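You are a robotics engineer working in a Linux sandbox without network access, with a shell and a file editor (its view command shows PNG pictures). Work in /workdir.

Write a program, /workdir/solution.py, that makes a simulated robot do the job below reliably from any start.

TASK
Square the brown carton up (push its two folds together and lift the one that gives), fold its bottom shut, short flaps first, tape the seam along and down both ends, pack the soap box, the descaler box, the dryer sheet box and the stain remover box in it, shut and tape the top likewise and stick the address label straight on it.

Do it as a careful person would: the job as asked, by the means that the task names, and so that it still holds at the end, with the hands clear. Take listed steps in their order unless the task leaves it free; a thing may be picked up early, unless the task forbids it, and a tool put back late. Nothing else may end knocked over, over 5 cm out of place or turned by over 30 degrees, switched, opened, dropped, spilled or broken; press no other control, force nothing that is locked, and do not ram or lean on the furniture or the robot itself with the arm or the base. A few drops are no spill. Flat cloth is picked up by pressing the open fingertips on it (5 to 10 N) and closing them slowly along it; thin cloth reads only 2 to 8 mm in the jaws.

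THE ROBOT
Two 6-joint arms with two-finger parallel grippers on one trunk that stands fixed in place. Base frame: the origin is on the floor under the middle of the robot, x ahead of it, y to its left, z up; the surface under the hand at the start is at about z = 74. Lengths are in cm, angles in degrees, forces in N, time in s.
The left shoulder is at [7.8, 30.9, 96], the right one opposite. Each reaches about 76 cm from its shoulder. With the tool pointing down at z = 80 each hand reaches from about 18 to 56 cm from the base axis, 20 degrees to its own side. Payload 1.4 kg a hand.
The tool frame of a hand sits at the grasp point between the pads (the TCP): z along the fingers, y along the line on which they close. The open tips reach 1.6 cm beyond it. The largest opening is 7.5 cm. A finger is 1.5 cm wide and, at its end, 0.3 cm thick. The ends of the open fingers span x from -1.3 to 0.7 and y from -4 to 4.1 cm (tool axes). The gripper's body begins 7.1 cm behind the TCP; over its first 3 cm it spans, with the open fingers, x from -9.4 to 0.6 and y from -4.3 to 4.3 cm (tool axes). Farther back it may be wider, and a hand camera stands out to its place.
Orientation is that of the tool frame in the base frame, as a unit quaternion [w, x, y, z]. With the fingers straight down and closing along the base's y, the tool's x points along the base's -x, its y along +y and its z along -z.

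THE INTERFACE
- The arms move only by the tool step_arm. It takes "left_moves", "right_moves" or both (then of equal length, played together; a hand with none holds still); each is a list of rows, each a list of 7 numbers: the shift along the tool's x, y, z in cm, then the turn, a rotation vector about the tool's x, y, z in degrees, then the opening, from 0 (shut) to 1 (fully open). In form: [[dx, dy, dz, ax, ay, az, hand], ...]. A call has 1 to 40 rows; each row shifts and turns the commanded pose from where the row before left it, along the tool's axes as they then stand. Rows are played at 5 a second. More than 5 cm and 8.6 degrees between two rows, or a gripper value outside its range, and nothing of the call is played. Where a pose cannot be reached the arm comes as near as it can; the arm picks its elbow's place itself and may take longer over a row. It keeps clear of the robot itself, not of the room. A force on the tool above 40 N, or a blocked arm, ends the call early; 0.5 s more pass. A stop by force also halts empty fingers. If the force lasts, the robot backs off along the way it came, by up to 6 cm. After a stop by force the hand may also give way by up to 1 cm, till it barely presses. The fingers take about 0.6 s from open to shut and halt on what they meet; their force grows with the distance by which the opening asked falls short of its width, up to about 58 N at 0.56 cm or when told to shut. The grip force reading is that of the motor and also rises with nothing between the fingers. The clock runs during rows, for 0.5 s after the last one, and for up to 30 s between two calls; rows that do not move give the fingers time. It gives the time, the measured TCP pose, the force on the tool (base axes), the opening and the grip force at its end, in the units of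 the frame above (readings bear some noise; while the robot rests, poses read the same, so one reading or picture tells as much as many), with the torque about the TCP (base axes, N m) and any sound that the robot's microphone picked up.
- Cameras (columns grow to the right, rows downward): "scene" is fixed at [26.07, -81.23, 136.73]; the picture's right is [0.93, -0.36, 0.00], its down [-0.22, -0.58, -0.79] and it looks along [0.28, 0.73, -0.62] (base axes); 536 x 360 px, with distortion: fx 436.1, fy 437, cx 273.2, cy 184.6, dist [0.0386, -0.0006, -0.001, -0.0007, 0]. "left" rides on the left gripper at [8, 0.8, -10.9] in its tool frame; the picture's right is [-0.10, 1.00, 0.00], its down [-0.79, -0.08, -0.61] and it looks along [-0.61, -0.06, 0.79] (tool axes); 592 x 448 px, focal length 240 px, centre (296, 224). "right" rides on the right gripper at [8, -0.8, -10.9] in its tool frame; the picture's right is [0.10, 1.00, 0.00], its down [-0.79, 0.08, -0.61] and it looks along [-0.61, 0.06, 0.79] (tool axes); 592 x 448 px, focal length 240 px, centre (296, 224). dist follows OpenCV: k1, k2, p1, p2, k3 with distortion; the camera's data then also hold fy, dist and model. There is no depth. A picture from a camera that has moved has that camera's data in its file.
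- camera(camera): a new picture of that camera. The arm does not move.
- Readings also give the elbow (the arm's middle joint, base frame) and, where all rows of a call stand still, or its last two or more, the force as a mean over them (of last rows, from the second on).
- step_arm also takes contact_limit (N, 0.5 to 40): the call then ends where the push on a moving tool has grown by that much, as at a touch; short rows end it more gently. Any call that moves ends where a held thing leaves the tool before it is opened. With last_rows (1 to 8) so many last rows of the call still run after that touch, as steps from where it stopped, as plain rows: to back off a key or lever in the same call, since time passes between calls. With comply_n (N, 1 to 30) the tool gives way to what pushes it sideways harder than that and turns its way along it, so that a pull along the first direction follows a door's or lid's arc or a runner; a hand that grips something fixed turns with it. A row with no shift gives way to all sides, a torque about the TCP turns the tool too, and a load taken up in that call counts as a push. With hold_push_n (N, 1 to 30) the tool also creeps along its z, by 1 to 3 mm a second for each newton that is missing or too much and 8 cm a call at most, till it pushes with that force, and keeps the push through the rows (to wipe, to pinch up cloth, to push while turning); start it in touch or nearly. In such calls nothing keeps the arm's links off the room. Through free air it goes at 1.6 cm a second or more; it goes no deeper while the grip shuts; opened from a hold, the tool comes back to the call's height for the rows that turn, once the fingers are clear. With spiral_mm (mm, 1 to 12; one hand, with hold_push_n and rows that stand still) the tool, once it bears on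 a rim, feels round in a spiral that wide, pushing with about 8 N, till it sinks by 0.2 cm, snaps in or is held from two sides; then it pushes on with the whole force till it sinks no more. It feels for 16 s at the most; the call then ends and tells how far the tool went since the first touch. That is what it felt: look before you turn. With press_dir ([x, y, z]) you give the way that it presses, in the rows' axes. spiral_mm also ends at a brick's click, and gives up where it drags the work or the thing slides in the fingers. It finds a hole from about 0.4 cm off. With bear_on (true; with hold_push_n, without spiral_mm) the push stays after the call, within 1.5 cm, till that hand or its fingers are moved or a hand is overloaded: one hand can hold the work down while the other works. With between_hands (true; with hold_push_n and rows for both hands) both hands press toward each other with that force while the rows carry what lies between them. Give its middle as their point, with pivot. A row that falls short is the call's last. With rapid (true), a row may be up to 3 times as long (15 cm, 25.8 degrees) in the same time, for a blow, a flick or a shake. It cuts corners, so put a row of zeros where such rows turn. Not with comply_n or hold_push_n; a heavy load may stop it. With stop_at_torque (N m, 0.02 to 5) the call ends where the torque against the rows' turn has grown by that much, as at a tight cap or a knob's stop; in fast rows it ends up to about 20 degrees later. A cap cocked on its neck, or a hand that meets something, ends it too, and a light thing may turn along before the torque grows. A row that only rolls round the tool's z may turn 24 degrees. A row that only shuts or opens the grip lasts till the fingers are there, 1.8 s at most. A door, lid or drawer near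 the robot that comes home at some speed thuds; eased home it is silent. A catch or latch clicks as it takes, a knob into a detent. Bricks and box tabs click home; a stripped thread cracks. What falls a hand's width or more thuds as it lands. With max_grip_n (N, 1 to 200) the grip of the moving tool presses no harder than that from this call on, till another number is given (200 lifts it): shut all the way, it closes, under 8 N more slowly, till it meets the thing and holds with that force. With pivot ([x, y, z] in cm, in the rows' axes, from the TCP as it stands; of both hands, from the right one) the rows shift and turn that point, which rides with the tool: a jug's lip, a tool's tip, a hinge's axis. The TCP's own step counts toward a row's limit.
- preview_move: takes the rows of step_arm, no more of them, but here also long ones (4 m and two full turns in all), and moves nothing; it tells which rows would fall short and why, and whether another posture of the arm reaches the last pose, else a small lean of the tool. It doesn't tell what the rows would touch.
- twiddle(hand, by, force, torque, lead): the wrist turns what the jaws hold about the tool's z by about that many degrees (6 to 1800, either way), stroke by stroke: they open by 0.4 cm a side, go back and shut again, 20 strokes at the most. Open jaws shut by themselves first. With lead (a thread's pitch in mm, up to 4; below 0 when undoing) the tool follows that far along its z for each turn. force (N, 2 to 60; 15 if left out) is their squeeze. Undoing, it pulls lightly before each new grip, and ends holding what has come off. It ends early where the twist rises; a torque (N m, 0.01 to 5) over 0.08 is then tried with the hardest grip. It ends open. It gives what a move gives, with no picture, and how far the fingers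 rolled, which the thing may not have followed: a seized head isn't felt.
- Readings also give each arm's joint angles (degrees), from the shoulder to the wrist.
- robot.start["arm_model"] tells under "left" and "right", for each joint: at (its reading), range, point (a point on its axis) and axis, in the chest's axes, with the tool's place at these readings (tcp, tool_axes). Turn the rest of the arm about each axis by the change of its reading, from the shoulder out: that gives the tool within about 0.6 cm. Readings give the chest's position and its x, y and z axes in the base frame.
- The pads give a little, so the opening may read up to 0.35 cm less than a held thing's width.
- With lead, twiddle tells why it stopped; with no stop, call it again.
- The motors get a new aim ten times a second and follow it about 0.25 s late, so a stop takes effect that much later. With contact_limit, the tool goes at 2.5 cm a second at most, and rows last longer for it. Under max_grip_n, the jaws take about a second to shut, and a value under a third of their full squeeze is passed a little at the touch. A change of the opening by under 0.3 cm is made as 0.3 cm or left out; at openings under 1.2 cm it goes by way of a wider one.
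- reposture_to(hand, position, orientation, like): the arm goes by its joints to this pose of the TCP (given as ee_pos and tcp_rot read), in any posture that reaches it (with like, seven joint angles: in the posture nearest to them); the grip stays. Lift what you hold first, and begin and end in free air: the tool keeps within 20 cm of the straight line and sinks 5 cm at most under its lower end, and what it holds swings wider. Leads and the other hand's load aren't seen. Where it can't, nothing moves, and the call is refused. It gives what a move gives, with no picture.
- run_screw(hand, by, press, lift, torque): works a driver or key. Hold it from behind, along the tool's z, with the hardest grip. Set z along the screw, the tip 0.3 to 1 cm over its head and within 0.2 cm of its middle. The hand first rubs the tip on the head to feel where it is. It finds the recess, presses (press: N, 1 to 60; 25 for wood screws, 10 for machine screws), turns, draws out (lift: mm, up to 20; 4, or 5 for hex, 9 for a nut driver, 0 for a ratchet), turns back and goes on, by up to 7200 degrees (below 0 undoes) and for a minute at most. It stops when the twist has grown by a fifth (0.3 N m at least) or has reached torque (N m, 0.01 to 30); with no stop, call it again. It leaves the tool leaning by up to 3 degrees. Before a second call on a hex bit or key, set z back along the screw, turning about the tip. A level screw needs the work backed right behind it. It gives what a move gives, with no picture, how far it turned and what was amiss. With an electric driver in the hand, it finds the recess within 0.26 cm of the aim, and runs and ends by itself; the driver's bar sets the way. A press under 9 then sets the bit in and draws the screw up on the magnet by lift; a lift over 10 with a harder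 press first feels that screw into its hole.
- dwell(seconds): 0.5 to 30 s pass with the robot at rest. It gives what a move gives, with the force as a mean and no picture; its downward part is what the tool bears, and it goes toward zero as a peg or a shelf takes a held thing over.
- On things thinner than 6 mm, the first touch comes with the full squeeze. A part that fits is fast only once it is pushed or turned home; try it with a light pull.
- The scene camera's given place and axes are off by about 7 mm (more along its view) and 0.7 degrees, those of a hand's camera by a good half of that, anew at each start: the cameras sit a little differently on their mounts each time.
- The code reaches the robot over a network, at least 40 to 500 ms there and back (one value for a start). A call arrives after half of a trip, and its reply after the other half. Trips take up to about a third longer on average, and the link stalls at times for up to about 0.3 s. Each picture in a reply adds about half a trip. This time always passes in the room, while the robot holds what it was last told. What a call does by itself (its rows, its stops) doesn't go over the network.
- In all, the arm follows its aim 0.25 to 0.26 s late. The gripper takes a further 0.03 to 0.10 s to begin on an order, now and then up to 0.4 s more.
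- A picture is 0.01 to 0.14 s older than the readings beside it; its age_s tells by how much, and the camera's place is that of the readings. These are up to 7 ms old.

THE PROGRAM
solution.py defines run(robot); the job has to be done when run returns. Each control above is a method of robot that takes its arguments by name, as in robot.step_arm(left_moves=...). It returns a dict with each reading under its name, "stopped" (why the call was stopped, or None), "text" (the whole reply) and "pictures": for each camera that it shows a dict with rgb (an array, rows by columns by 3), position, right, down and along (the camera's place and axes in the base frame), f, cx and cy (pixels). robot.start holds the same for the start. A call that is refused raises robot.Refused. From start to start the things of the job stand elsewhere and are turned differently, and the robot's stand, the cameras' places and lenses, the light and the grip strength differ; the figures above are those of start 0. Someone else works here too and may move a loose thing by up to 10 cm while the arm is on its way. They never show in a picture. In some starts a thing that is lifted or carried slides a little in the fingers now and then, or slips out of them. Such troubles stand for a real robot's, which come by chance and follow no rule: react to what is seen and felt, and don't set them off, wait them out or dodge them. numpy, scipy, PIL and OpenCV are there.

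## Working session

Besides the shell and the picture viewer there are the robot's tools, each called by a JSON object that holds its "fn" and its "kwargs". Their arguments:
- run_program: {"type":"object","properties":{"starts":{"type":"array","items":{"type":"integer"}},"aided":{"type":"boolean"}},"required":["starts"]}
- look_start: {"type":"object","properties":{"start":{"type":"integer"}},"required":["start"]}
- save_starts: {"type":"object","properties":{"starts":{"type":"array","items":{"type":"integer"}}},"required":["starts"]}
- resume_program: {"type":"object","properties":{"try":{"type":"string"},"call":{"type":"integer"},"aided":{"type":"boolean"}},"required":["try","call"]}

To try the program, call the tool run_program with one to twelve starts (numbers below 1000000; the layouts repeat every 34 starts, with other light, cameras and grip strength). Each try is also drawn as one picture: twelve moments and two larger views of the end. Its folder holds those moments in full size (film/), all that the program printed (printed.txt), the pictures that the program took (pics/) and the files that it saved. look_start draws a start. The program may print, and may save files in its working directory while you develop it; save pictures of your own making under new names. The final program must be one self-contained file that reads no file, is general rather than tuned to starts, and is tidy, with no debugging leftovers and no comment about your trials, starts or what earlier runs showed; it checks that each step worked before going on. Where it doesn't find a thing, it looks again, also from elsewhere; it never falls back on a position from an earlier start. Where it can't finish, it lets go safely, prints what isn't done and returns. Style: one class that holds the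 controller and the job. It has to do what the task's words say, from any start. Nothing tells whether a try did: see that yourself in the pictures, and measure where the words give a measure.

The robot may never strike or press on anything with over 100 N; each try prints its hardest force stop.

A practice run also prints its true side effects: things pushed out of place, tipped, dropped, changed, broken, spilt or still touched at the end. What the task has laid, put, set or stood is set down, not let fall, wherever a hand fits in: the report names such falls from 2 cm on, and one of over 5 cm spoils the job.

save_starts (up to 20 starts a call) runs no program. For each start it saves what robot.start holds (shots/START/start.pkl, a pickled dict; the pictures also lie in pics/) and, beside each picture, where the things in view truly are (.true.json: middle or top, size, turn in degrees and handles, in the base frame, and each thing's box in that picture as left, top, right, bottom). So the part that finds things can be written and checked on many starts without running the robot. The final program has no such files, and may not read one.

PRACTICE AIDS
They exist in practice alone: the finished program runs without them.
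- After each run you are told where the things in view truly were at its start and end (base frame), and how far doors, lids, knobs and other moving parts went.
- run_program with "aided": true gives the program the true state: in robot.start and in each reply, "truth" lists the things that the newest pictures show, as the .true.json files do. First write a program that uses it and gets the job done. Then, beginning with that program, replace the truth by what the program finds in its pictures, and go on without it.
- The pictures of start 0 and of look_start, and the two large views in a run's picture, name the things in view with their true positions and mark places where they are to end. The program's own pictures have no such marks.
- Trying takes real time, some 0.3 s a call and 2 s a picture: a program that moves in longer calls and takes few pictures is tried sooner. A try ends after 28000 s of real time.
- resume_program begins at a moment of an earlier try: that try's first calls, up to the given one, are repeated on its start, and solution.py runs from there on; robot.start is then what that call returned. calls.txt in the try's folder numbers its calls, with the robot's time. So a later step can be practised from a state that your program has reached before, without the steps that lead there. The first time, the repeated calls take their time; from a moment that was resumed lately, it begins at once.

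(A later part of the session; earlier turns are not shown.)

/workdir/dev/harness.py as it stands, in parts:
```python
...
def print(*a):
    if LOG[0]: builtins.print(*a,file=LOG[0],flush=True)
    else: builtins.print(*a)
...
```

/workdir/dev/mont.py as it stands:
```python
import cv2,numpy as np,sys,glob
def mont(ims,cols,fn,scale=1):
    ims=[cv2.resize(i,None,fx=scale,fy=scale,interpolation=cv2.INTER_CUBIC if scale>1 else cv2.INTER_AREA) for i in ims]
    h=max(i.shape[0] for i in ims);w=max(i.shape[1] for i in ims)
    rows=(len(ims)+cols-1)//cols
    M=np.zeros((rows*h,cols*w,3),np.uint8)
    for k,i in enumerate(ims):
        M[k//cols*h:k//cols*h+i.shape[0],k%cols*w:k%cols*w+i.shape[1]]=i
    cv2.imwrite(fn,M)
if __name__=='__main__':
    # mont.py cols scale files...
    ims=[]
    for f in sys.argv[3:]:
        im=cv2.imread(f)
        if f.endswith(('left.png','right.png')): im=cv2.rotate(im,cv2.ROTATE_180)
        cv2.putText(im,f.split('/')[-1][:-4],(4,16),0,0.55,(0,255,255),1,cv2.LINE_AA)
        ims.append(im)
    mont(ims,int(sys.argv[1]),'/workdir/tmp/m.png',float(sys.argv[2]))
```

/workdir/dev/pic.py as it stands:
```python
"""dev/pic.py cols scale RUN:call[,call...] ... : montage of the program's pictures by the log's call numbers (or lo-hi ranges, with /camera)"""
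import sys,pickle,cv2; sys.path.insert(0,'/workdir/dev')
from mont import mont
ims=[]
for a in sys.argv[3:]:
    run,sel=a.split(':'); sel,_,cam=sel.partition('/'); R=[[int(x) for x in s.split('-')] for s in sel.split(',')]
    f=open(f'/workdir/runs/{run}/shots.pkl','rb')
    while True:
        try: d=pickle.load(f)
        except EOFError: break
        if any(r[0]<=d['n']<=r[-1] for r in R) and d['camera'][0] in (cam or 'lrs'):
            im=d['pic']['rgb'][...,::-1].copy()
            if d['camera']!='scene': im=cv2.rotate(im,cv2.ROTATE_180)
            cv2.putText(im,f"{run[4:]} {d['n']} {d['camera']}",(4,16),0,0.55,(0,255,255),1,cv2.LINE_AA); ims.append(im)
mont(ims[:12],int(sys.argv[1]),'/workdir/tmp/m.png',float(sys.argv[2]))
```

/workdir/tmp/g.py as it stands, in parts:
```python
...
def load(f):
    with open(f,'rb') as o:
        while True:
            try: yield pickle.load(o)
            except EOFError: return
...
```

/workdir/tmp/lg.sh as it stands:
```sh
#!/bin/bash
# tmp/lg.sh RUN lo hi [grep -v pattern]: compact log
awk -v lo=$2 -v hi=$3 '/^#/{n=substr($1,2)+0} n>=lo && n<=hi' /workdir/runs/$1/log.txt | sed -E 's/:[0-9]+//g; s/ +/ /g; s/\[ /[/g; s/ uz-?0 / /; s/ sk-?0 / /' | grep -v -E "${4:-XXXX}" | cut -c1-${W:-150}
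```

```bash
cd /workdir; ls; wc -l src/*.py solution.py
```

```text
dev
pics
runs
shots
solution.py
src
src_073
src_074
src_075
src_077
src_079
src_082
src_085
src_086
src_089
src_092
src_102
start0
tmp
tools_mont.py
   164 src/a_base.py
    40 src/b_things.py
   203 src/b_vision.py
   241 src/c_control.py
   359 src/d_vision.py
  1223 src/e_job.py
  2212 solution.py
  4442 total
```

```bash
cd /workdir; export OMP_NUM_THREADS=1 OPENBLAS_NUM_THREADS=1; tmp/lg.sh 102_start425 180 260 | cut -c1-220 | head -120
```

```text
#182 reach/grasp_gun/bring_gun/take_gun/tape_s R[49.9 -49.3 79.8] e0.3 F1 g7.45 C[43.2 -20.3 86.6] y129 w-90 sk-1 bB88 ft3 
#183 reach/grasp_gun/bring_gun/take_gun/tape_s R[49.6 -50.9 75.1] e0.3 F1 g7.45 C[43.2 -20.3 86.6] y129 w-90 sk-1 bB88 ft3 
#184 grip/grasp_gun/bring_gun/take_gun/tape_se R[49.5 -50.9 74.9] e0.2 F1 g2.19 C[43.2 -20.3 86.6] y129 w-90 sk-1 bB88 ft3 
#185 bring_gun/take_gun/tape_seam/tape R[52.6 -44.1 77.6] e2.3 F5 g2.19 C[43.2 -20.3 86.6] y129 w-90 sk-1 bB88 ft3 
#186 take_gun/tape_seam/tape R[52.1 -44.1 79.3] e3.1 F5 g2.19 C[43.2 -20.3 86.6] y129 w-90 sk-1 bB88 ft3 
#187 travel/take_gun/tape_seam/tape R[51.7 -28.9 112.1] e4.1 F3 g2.19 C[43.2 -20.3 86.6] y129 w-90 sk-1 bB88 ft3 
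 saw carton: moved [-0.2 -0.4 0. ] err [-0.8 -0.5 -0.2] yaw 0.9 skew 3.3 flaps [98.1 95.1] q0.61
#190 roll/tape_seam/tape R[50.9 -27.7 112.7] e4.1 F5 g2.19 C[43.1 -20.3 86.6] y129 w-90 sk-1 bB88 ft3 
 roller error [0.3 0.2 -0.2]
 roller seen 0.7 on 0.96 beside -0.96
 roller true v -0.0 seen v 0.1
#193 roll/tape_seam/tape R[55.1 -32. 109.6] e0.9 F1 g0.00 C[43.8 -20.9 86.6] y130 w-90 sk-1 bB73 fB79 {'stopped': 'stopped in row 11 (right hand): the
#194 reposture left moved 2.5 dt 0.9 
#195 reposture right moved 0.0 dt 0.8 
#196 renew_aims/roll/tape_seam/tape L[38.5 -16. 92.4] e11.8 F17 g3.38 C[43.8 -20.9 86.6] y130 w-90 sk-1 
 TROUBLE the right hand lost what it held
#197 free_hands/tape L[39.5 -16.7 94.3] e2.2 F4 g3.40 C[44. -21.2 86.6] y130 w-90 sk-1 bB76 fB80 
#198 free_hands/tape L[37.8 -14.3 102.4] e0.7 F4 g3.40 C[44. -21. 86.6] y130 w-90 bB52 fB52 lB87 rB87 
#199 travel/find_gun/recover_gun/tape R[36.1 -50. 102.1] e0.1 F2 g7.47 C[44. -21. 86.6] y130 w-90 bB52 fB52 lB87 rB87 
#202 travel/look_round/find/find_gun/recover_gun: R[33.1 -38. 103.4] e0.4 F1 g7.47 C[44. -21. 86.6] y130 w-90 bB52 fB52 lB87 rB87 
#203 travel/look_round/find/find_gun/recover_gun: L[33. 10. 102.9] e0.1 F2 g7.47 C[44. -21. 86.6] y130 w-90 bB52 fB52 lB87 rB87 
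#207 travel/look_round/find/find_gun/recover_gun: L[35.2 31. 103. ] e0.2 F2 g7.47 C[44. -21. 86.6] y130 w-90 bB52 fB52 lB87 rB87 
#208 travel/look_round/find/find_gun/recover_gun: R[35.3 -11. 103.1] e0.1 F1 g7.47 C[44. -21. 86.6] y130 w-90 bB52 fB52 lB87 rB87 
#212 travel/look_round/find/find_gun/recover_gun: R[35.8 -52. 103.2] e0.3 F4 g7.47 C[44. -21.1 86.6] y130 w-90 bB52 fB52 lB87 rB87 
#213 travel/look_round/find/find_gun/recover_gun: L[35.7 -4. 103. ] e0.3 F1 g7.47 C[44. -21. 86.6] y130 w-90 bB52 fB52 lB87 rB87 
#217 travel/look_round/find/find_gun/recover_gun: L[38.3 17.2 103.1] e0.2 F3 g7.47 C[44. -21. 86.6] y130 w-90 bB52 fB52 lB87 rB87 
#218 travel/look_round/find/find_gun/recover_gun: R[38.5 -24.9 102.9] e0.3 F2 g7.47 C[44. -21. 86.6] y130 w-90 bB52 fB52 lB87 rB87 
#222 travel/go_and_look/see_tape/tape R[33.8 -34.5 100.9] e0.1 F2 g7.47 C[44. -21. 86.6] y130 w-90 bB52 fB52 lB87 rB87 
#223 travel/go_and_look/see_tape/tape L[35.4 -2.5 104. ] e0.5 F5 g7.47 C[44. -21. 86.6] y130 w-90 bB52 fB52 lB87 rB87 
 saw carton: moved [0.9 -0.6 0. ] err [-1.1 -0.3 -0.2] yaw -0.0 skew -0.3 flaps [84.7 79.1] q0.73
 tape [0.1 0. ] bare [0.9 1. ]
#227 travel/go_and_look/see_tape/tape L[39.1 -2.6 104.2] e0.3 F5 g7.47 C[44. -21. 86.6] y130 w-90 bB52 fB52 lB87 rB87 
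 saw carton: moved [0. 0.1 0. ] err [-1. -0.2 -0.2] yaw -0.0 skew -0.5 flaps [88.4 77.5] q0.66
 tape [0.1 0. ] bare [0.9 1. ]
 gun way 0:[52.6 -52.2 251.2]
#231 travel/grasp_gun/bring_gun/take_gun/tape_ R[53. -42.2 80.3] e0.4 F2 g7.47 C[44.1 -21. 86.6] y130 w-90 bB52 fB52 lB87 rB87 
#234 travel/find_gun/see_gun/grasp_gun/bring_gun R[35.9 -50.2 101.8] e0.2 F2 g7.47 C[44. -21. 86.6] y130 w-90 bB52 fB52 lB87 rB87 
#237 travel/look_round/find/find_gun/see_gun/ R[32.9 -38.3 103. ] e0.4 F2 g7.47 C[44. -21. 86.6] y130 w-90 bB52 fB52 lB87 rB87 
#238 travel/look_round/find/find_gun/see_gun/ L[32.9 9.9 102.7] e0.3 F1 g7.47 C[44. -21. 86.6] y130 w-90 bB52 fB52 lB87 rB87 
#242 travel/look_round/find/find_gun/see_gun/ L[35.6 31. 102.9] e0.3 F2 g7.47 C[44. -21. 86.6] y130 w-90 bB52 fB52 lB87 rB87 
#243 travel/look_round/find/find_gun/see_gun/ R[35.2 -11. 103.3] e0.3 F3 g7.47 C[44. -21. 86.6] y130 w-90 bB52 fB52 lB87 rB87 
#247 travel/look_round/find/find_gun/see_gun/ R[36. -51.8 103.1] e0.2 F2 g7.47 C[44. -21.1 86.6] y130 w-90 bB52 fB52 lB87 rB87 
#248 travel/look_round/find/find_gun/see_gun/ L[35.7 -3.9 103. ] e0.3 F6 g7.47 C[44. -21. 86.6] y130 w-90 bB52 fB52 lB87 rB87 
#252 travel/look_round/find/find_gun/see_gun/ L[38.4 16.9 103.1] e0.1 F2 g7.47 C[44. -21. 86.6] y130 w-90 bB52 fB52 lB87 rB87 
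#253 travel/look_round/find/find_gun/see_gun/ R[38.4 -24.8 102.8] e0.3 F2 g7.47 C[44. -21. 86.6] y130 w-90 bB52 fB52 lB87 rB87 
 TROUBLE the tape gun was not found
#257 travel/find_gun/recover_gun/tape R[35.8 -50. 101.9] e0.2 F4 g7.47 C[44. -21. 86.6] y130 w-90 bB52 fB52 lB87 rB87 
#260 travel/look_round/find/find_gun/recover_gun: R[32.9 -38.1 102.9] e0.1 F2 g7.47 C[44. -21. 86.6] y130 w-90 bB52 fB52 lB87 rB87 
```

```bash
cd /workdir; export OMP_NUM_THREADS=1 OPENBLAS_NUM_THREADS=1; ls runs/102_start425/pics | awk -F_ '$1>=188 && $1<=226' | grep -v json | tr '\n' ' '; python dev/pic.py 3 0.9 102_start425:200-206; grep -n "tape gun" runs/102_start425/*.txt | tail -5 | cut -c1-300; ls runs/102_start425
```

```text
198_right.png 199_scene.png 209_right.png 210_scene.png 217_left.png 218_scene.png 220_left.png 221_scene.png runs/102_start425/log.txt:300:       TROUBLE the tape gun was not found
runs/102_start425/log.txt:328:       TROUBLE the tape gun was not found
runs/102_start425/log.txt:349:       TROUBLE the tape gun is out of reach
runs/102_start425/log.txt:366:       TROUBLE the tape gun is out of reach
runs/102_start425/log.txt:383:       TROUBLE the tape gun is out of reach
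bring_to_work_spot.pkl
calls.txt
clear_space.pkl
film
film.png
fold_flaps.pkl
fold_near_flap.pkl
log.pkl
log.txt
pics
printed.txt
shots.pkl
shut_far_flap.pkl
solution.py
square_up.pkl
stand_up.pkl
start.pkl
survey.pkl
tape.pkl
turn_for_taping.pkl
```

View /workdir/tmp/m.png

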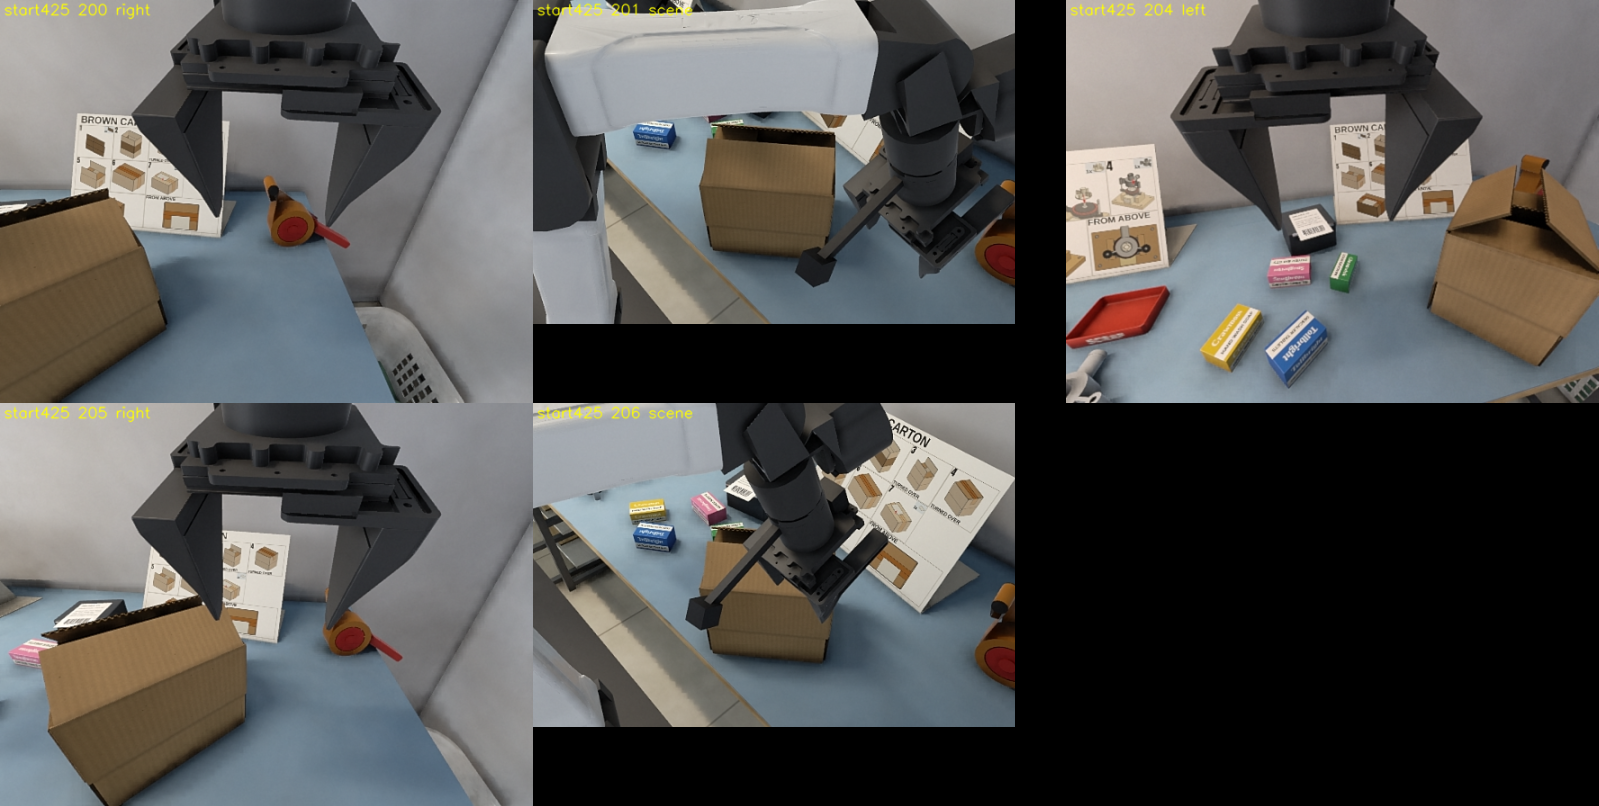

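```bash
cd /workdir; export OMP_NUM_THREADS=1 OPENBLAS_NUM_THREADS=1; python - <<'E'
import pickle
L=pickle.load(open('runs/102_start425/log.pkl','rb'))
print(type(L), len(L))
e=L[200]
print(type(e), e.keys() if hasattr(e,'keys') else len(e))
E
cat dev/stub.sh; sed -n 1,200p dev/devrun.py 2>/dev/null | head -5; ls dev
```

```text
<class 'tuple'> 4
#!/bin/bash
# dev/stub.sh [RUN_startK stage[2] [last_stage_index] [extra python]] : writes the dev solution.py, prints the call to resume from
cd /workdir
if [ -z "$1" ] || [ "$1" = "-" ]; then LOAD=None; FROM=0; else
LOAD="'/workdir/runs/$1/$2.pkl'"; grep "CKPT $2 " runs/$1/log.txt
FROM=$(python3 -c "
A=['survey','clear_space','square_up','bring_to_work_spot','stand_up','fold_flaps','turn_for_taping','fold_near_flap','shut_far_flap','tape','turn_over','pack','fold_flaps2','turn_for_taping2','fold_near_flap2','shut_far_flap2','tape2','label_carton','nothing','return_gun']
print(A.index('${5:-$2}'))"); fi
cat > solution.py <<Q
import sys; sys.path.insert(0,'/workdir/dev')
from harness import *
def run(robot):
    p=Dev(robot,load=$LOAD)
    ${4:-pass}
    stages(p,ALL,$FROM,${3:-99})
Q
__pycache__
build.py
calib.py
chroma.py
chroma2.py
ctl.py
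ctl0.py
dry.py
ed.py
ev.py
exp_flaps.py
exp_tape1.py
exp_tape2.py
exp_tape3.py
fast.py
final.py
fitcol.py
flipkin.py
hand.py
harness.py
job.py
kin.py
layouts.py
mock.py
mockf.py
mockgun.py
mont.py
nudge.py
out.sh
pic.py
pk.py
replay.py
rollerlog.py
shots.py
stub.sh
sum.sh
tapekin.py
upic.py
viz.py
vt.py
world.pklTraceback (most recent call last):
  File "<stdin>", line 4, in <module>
IndexError: tuple index out of range
```

```bash
cd /workdir; sed -n 500,810p src/e_job.py
```

```text
        self.set_carton(upper=SHUT)

    def press_long_flaps(self, v):
        """Come down on the long flaps with the left hand's jaws across the seam, starting so far to the near side."""
        across, aside = self.axes @ down(180, 42), ZERO
        self.move(left=(self.at(8, v, 8.5), across, 1))
        self.reach(LEFT, (self.at(HOLD, v, 6.5),))
        for shift, height, opening, force in ((0.8, 4.4, 1, 1), (0.4, 3.4, 1, 4), (0, 2.2, 0.85, 8), (0, 0.9, 0.45, 16)):
            goal = self.at(HOLD, shift * v, height)
            self.move(left=(*pushing(LEFT, goal + aside, across, -force * (Z + 0.2 * self.axes[:, 0]), max_lag=11), opening), step=1, wait=1)
            aside = aside + 0.8 * self.axes[:, 1] * ((goal - self.tip(LEFT)) @ self.axes[:, 1])

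    # ------------------------------------------------------------------ taping

    def set_gun(self, x, y, yaw):
        """Note where the gun's roll lies and the heading from its handle to its head."""
        self.gun = vec(x, y, yaw)
        for name, (middle, half) in GUN_PARTS.items():
            self.obstacles[name] = (*self.on_gun(middle), half)

    def on_gun(self, point, axes=np.eye(3), pose=None):
        """A point and axes of the lying gun, in the base frame."""
        x, y, yaw = self.gun if pose is None else pose
        frame = rot(Z, yaw)
        return vec(x, y, TABLE + GUN_HEIGHT) + (point - ROLL) @ frame.T, frame @ axes

    def gun_trouble(self, grip, pose):
        """How awkward it is for the right hand to take the lying gun in this grip; inf where it cannot."""
        p, axes = self.on_gun(*GUN_GRIPS[grip], pose)
        q, margin = self.posture(RIGHT, p, axes)
        margin = min(margin, *[self.posture(RIGHT, near, axes)[1] + 4 for near in (p - 6 * axes[:, 2], p + 8 * Z)])
        gap = self.clearance(RIGHT, q, 1, (*GUN_PARTS, 'table', 'arm')) if margin > 4 else 0
        balls, others = self.on_gun(GUN_BALLS[:, :3], pose=pose)[0], [box for name, box in self.obstacles.items() if name not in GUN_PARTS]
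        room, past_carton = ((box_distance(balls, *boxes) - GUN_BALLS[:, 3]).min() for boxes in (others, [self.obstacles['carton']]))
        if gap < 0.5 or (past_carton < 2 and pose is not self.gun):
            return np.inf
        nearness = 2 * max(0, 2.5 - room)**2 + 2 * max(0, 4.5 - past_carton)**2 + 2 * max(0, 3 - gap)**2
        return 0.02 * max(0, 18 - margin)**2 + nearness + 60 * (1 - self.table_round(pose, 6))

    def table_round(self, place, radius):
        """The share of a circle round this place that lies on the table."""
        return sample(self.on_table, (place + radius * RING - GRID[0, 0])[:, 1::-1]).mean()

    def plan_gun_way(self, arrival):
        """The easiest way to move the lying gun, as a list of (grip, pose); arrival gives the cost of ending so."""
        turns = round(360 / GUN_STEP[2])
        x, y, yaw = map(round, (self.gun - self.gun_home) / GUN_STEP)
        first, troubles = (x, y, yaw % turns), {}

        def held(node):
            return node[0], self.gun if node[1:] == first else self.gun_home + GUN_STEP * node[1:]

        def grasps(place):
            pose = held((0, *place))[1]
            missed = Counter(grip for grip, where in self.gun_misses if norm(wrap(where - pose) / GUN_STEP) < 1.3)
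            return [(12 * missed[grip]**2, (grip, *place)) for grip in range(len(GUN_GRIPS))]

        queue = sorted((cost, False, [node]) for cost, node in grasps(first))
        while queue:
            cost, arrived, way = heapq.heappop(queue)
            grip, x, y, yaw = node = way[-1]
            if arrived:
                return [held(node) for node in way]
            if node in troubles:
                continue
            trouble = troubles[node] = self.gun_trouble(*held(node))
            if trouble == np.inf:
                continue
            cost += trouble * (0.5 if len(way) > 1 and way[-2][0] == grip else 2)
            steps = [((i * i + j * j + k * k)**0.5 * (1.3 if grip else 1), (grip, x + i, y + j, (yaw + k) % turns))
                     for i, j, k in product((-1, 0, 1), repeat=3)]
            for more, onward in steps + [(9 + trouble + more, onward) for more, onward in grasps(node[1:])]:
                if onward not in troubles:
                    heapq.heappush(queue, (cost + more, False, way + [onward]))
            if (more := arrival(*held(node))) < np.inf:
                heapq.heappush(queue, (cost + more + trouble, True, way))
        raise RuntimeError('the tape gun is out of reach')

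    def gun_aim(self, roller, gun_axes, force=ZERO, borne=1):
        """Aim for the roller of the held gun; the hand bears this share of its weight."""
        axes = gun_axes @ self.held_gun.T
        weight = Z * GUN_WEIGHT * borne
        return pushing(RIGHT, roller, axes, force + weight, np.cross(gun_axes @ (GUN_MASS_CENTRE - ROLLER), weight), self.roller)

    def over_table(self, rise, borne=1):
        """Aim that holds the gun flat, so high over where it is noted to lie."""
        return self.gun_aim(*self.on_gun(ROLLER + rise * Z), borne=borne)

    def grasp_gun(self, grip):
        """Look at the gun from close by and take its handle. False if it lies elsewhere or was missed."""
        point, tool = GUN_GRIPS[grip]
        expected, (p, axes) = self.gun, self.on_gun(point, tool)
        above = self.choose(RIGHT, [(0.3 * (10 - back) + 0.2 * abs(aside), p - back * axes[:, 2] + aside * axes[:, 0])
                                  for back in (10, 8, 6) for aside in (0, 3, -3)], lambda p: [(p, axes, 1)], GUN_PARTS)
        self.travel(RIGHT, above, axes, 1)
        self.see_gun()
        if not self.gun_moved:
            self.gun_home = self.gun
        if norm(wrap(self.gun - expected) / GUN_STEP) > 0.7:
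            return False
        p, axes = self.on_gun(point, tool)
        if self.reach(RIGHT, (p - 5 * axes[:, 2], axes), (p, None), within=1.5):
            self.grip(RIGHT, 0, max_grip_n=200)
        self.gun_moved, self.held_gun = True, tool.T
        self.roller = self.held_gun @ (ROLLER - point) + TIP
        if 1.7 < self.gap(RIGHT) < 2.7:
            self.load[RIGHT] = np.column_stack([(GUN_BALLS[:, :3] - ROLLER) @ self.held_gun.T + self.roller, GUN_BALLS[:, 3]])
            return True
        self.gun_misses.append((grip, self.gun))
        self.release_gun()
        return False

    def release_gun(self):
        self.load[RIGHT] = EMPTY
        self.set_gun(*self.gun)
        self.grip(RIGHT, 1)
        self.move(right=(self.tip(RIGHT) + 7 * Z, None))

    def lay_gun_down(self):
        self.move(right=[self.over_table(0.5), self.over_table(0, 0)], point=self.roller, step=1, wait=2)
        self.release_gun()

    def bring_gun(self, arrival):
        """Move the gun, close over the table and changing grips as needed, to where arrival is cheapest; it ends in the hand."""
        for attempt in range(12):
            way = self.plan_gun_way(arrival)
            grip, aims = way[0][0], []
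            self.trace('gun way ' + ' '.join(f'{g}:{pose}' for (g, pose), (h, _) in zip(way, way[1:] + [(-1, 0)]) if g != h))
            if not self.grasp_gun(grip):
                continue
            leg = list(takewhile(lambda held: held[0] == grip, way))
            for _, pose in leg:
                self.set_gun(*pose)
                aims.append(self.over_table(0.3, 0.7) if grip else self.over_table(2.5))
            try:
                self.move(right=aims, point=self.roller, step=2.5, turn=5, wait=1)
            except Lost:
                self.find_gun()
                continue
            if len(leg) == len(way):
                return
            self.lay_gun_down()
        raise RuntimeError('the tape gun could not be taken')

    def taping_start(self):
        """Place of the roller and axes of the gun, beside the carton's right end and in the left camera's sight."""
        return self.at(-HALF_LONG - 6, 0, 3), working_gun(heading(self.axes[:, 0]), 25)

    def gun_distance(self, pose):
        """How far the lying gun is from the middle of the carton's working space."""
        return (norm(self.on_gun(GUN_BALLS[:, :3], pose=pose)[0][:, :2] - self.spot) - GUN_BALLS[:, 3]).min()

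    def gun_readiness(self, grip, pose):
        """Cost of taping with the gun taken up so."""
        if grip or self.gun_distance(pose) < 16:
            return np.inf
        roller, axes = self.taping_start()
        way = 0.3 * abs(wrap(pose[2] - heading(axes[:, 2]))) + 0.5 * norm((self.on_gun(GUN_GRIPS[0][0], pose=pose)[0] - roller)[:2])
        return way + 30 * (1 - self.table_round(pose, 15))

    def take_gun(self):
        for attempt in range(4):
            self.bring_gun(self.gun_readiness)
            for name in GUN_PARTS:
                del self.obstacles[name]
            try:
                self.move(right=self.over_table(5), point=self.roller, step=2)
                return self.travel(RIGHT, *self.gun_aim(*self.taping_start()), point=self.roller, speed=0.7)
            except Lost:
                self.find_gun()
        raise RuntimeError('the tape gun could not be held')

    def make_way_for_gun(self):
        """Set the carton where it leaves the hand room to take the gun."""
        centre, axes = self.centre, self.axes
        others = [box for name, box in self.obstacles.items() if name != 'carton']

        def cost(step):
            self.set_carton(centre + vec(*step[:2], 0), rot(Z, step[2]) @ axes)
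            foot = vec(*self.centre[:2], TABLE + 2) + (FOOT * vec(HALF_LONG + 3, HALF_SHORT, 0)) @ self.axes.T
            trouble = min(99, *[self.gun_trouble(grip, self.gun) for grip in range(len(GUN_GRIPS))])
            nearness = 10 * max(0, 2 - box_distance(foot, *others).min()) + 5 * max(0, self.table_edge + 9 - self.centre[0])
            return trouble + nearness + 0.5 * norm(step * vec(1, 1, 0.1))

        step = min(map(np.array, product((0, -3, 3), (0, 4, 8, 12), vec(0, 0.5, 1) * (FOLD_YAW - heading(axes[:, 0])))), key=cost)
        self.set_carton(centre, axes)
        if step.any():
            self.shift(centre[:2] + step[:2], heading(axes[:, 0]) + step[2], centre[2] - TABLE - 1)

    def recover_gun(self):
        """Find the gun again and, where it has fallen near the carton, bring it away."""
        self.find_gun()
        if self.gun_distance(self.gun) < 16:
            self.see_carton(flaps=[SHUT[2:], TENT[2:]])
            self.make_way_for_gun()
            self.bring_gun(lambda grip, pose: self.gun_readiness(0, pose) + 4 * max(0, 21 - self.gun_distance(pose)))
            self.lay_gun_down()

    def put_gun_down(self):
        self.travel(RIGHT, *self.over_table(5), point=self.roller, speed=0.7)
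        self.lay_gun_down()

    def roll(self, *way):
        """Lead the roller through (u, w, lean, push along u, push down), making good what the tape holds back."""
        for u, w, lean, along, onto in way:
            goal, push, ahead = self.at(u, 0, LID + w), self.axes[:, 0] * along - Z * onto, self.axes[:, 0]
            free = np.eye(3) - np.outer(push, push) / max(push @ push, 1e-9)
            self.drag = free @ self.drag
            for attempt in range(3):
                aim = self.gun_aim(goal + self.drag, working_gun(heading(ahead), lean), push)
                self.move(right=aim, point=self.roller, step=0.8, wait=1)
                error = goal - self.tip(RIGHT, self.roller)
                self.trace(f'roller error {error @ self.axes}')
                if onto and error[2] > 2 and u < 9:
                    raise RuntimeError('the roller slipped off the carton')
                error = free @ error - ahead * min(0, ahead @ error) * (onto and u < 0)  # never back towards the edge
                self.drag = np.clip(self.drag + 0.7 * error, -3, 3)
                if norm(error @ self.axes * vec(1, 1.4, 1)) < 0.7:
                    break

    def feel_wall(self, u, *press):
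        """Press the roller on the right wall, and learn from where it stops how it sits below the hand."""
        for attempt in range(3):
            self.roll((u, *press))
            late = (self.tip(RIGHT, self.roller) - self.at(u + WALL_GIVE, 0, 0)) @ self.axes[:, 0]
            self.trace(f'late {late:.1f}')
            self.roller = self.roller - np.clip(late, -1.5, 1.5) * self.axes[:, 0] @ self.pose(RIGHT)[1]
            if abs(late) < 0.5:
                return

    def hold_long_flaps(self):
        """See to it that the left hand holds both long flaps shut."""
        for attempt in range(4):
            if norm(self.tip(LEFT) - self.at(HOLD, 0, 0.9)) < 3:
                if self.see_seam():
                    return
                self.move(left=[(self.tip(LEFT) + Z, self.axes @ down(180, 42)), (self.at(8, 0, 9), None, 1)], step=2)
                self.see_carton([LEFT], flaps=[TENT[2:], SHUT[2:]])
            self.travel(LEFT, self.at(8, 0, 10), self.axes @ down(180, 42), 1)
            self.press_long_flaps(0)
        raise RuntimeError('the long flaps did not shut')

    def tape(self):
        """Tape the upper seam, if need be again and pressing harder, until one strip covers it and both ends."""
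        strips = 0
        for attempt in range(7):
            self.whole = False
            try:
                self.tape_seam(min(strips, 2))
                strips += 1
            except RuntimeError as trouble:
                self.trace(f'TROUBLE {trouble}')
                self.free_hands(RIGHT, LEFT)
                with suppress(RuntimeError):
                    self.recover_gun()
            if self.see_tape() and (self.whole or strips > 2 or attempt > 4):
                return
            if self.strayed(self.taping_spot, TAPE_YAW, 3.5):
                with suppress(RuntimeError):
                    self.shift(self.taping_spot, TAPE_YAW, self.centre[2] - TABLE - 1)
        raise RuntimeError('the tape does not cover the seam and both ends')

    def tape_seam(self, harder):
        """Roll tape up the right end, along the seam and down the left end, and note whether it stayed whole."""
        beside = self.choose(LEFT, [(0.15 * abs(yaw - 132) + 0.1 * abs(tilt - 60), self.axes @ down(yaw, tilt, -60))
                                  for yaw in (132, 140, 148, 156) for tilt in (60, 66)],
                           lambda axes: [(self.at(7, -5.6, w), axes, 0) for w in (4, 0.8)], ('carton', 'arm'))
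        wall, side, top = HALF_LONG + 1.45, 6.5 + harder / 2, 10 + harder / 2
        self.take_gun()
        self.hold_long_flaps()
        self.drag, self.heard = ZERO, ''
        for look in range(3):
            self.roll((-wall - 3, 3, 25, 0, 0))
            offset = self.see_roller()
            self.roller = self.roller + offset * self.axes[:, 1] @ self.pose(RIGHT)[1]
            if abs(offset) < 0.8:
                break
        self.roll((-wall - 4, -3, 8, 0, 0))
        for force in (side, side + 2):
            self.roll((-wall - 1, -4.7, 4, 0, 0))
            self.feel_wall(-wall, -4.7, 4, force, 0)
            self.roll((-wall, -3, 7, force, 0))
            if 'rip' in self.heard:
                break
        else:
            raise RuntimeError('the tape did not stick')
        self.trace(f'wall {(self.tip(RIGHT, self.roller) - self.at(-wall, 0, 0)) @ self.axes[:, 0]:.1f}')
        self.roll((-wall, -1.5, 15, force, 0), (-wall, -1, 18, 1, 0), (-wall, 2.2, 25, 0, 0), (-9.6, 2.2, 25, 0, 0),
                  (-9.6, 1.3, 25, 0, top - 1), (-7.5, 1.3, 25, 0, top), (-5, 1.3, 25, 0, top), (-5, 1.3, 25, 0, 6))
        self.move(left=[(self.at(HOLD, 0, 1.2), self.axes @ down(180, 42)), (self.at(9.5, 0, 2.4), None), (self.at(17, -2, 3.5), None, 0)], step=2)
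        self.travel(LEFT, self.at(7, -5.6, 4), beside)
        self.move(left=[(self.at(7, -5.6, 1.5), None), pushing(LEFT, self.at(7, -5.6, 0.8), beside, -15 * Z, max_lag=11)], step=1, wait=1)
        self.roll((-5, 1.3, 25, 0, top), (-1, 1.3, 36, 0, top), (3, 1.3, 44, 0, top), (7, 1.3, 48, 0, top), (9.7, 1.3, 48, 0, top - 1), (9.9, 1.3, 48, 0, 2),
                  (wall + 0.7, 1, 50, 0, 0), (wall + 0.7, -1.2, 53, 0, 0), *[(wall, w, 53, -side, 0) for w in (-1.2, -2.5, -3.8)])
        self.whole = 'snap' not in self.heard
        self.roll((wall, -5, 53, -side, 0))
        self.drag = ZERO
        self.roll((wall, -5, 53, -1, 0), (wall + 2, -5, 50, 0, 0), (wall + 10, -4, 42, 0, 0), (wall + 7, 2, 40, 0, 0), (wall - 2, 5, 35, 0, 0))
        self.move(left=[(self.at(7, -5.6, 0.8), beside), (self.at(7, -5.6, 2.6), None)], step=1, wait=1)
        self.move(left=(self.at(12, -10, 6), None))
        self.trace(f'tape [whole {self.whole}')
        self.put_gun_down()

    # ------------------------------------------------------------------ turning over

    def carry(self, way, overhang=0):
        """Take the carton between the fingertips, by its short walls, and lead it through the states
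        (middle between the tips, yaw, turn of the hands about that line, squeeze, push down)."""
        sides, tools, fix = {LEFT: 1, RIGHT: -1}, {}, {LEFT: ZERO, RIGHT: ZERO}

        def place(hand, middle, yaw, out=0):
```

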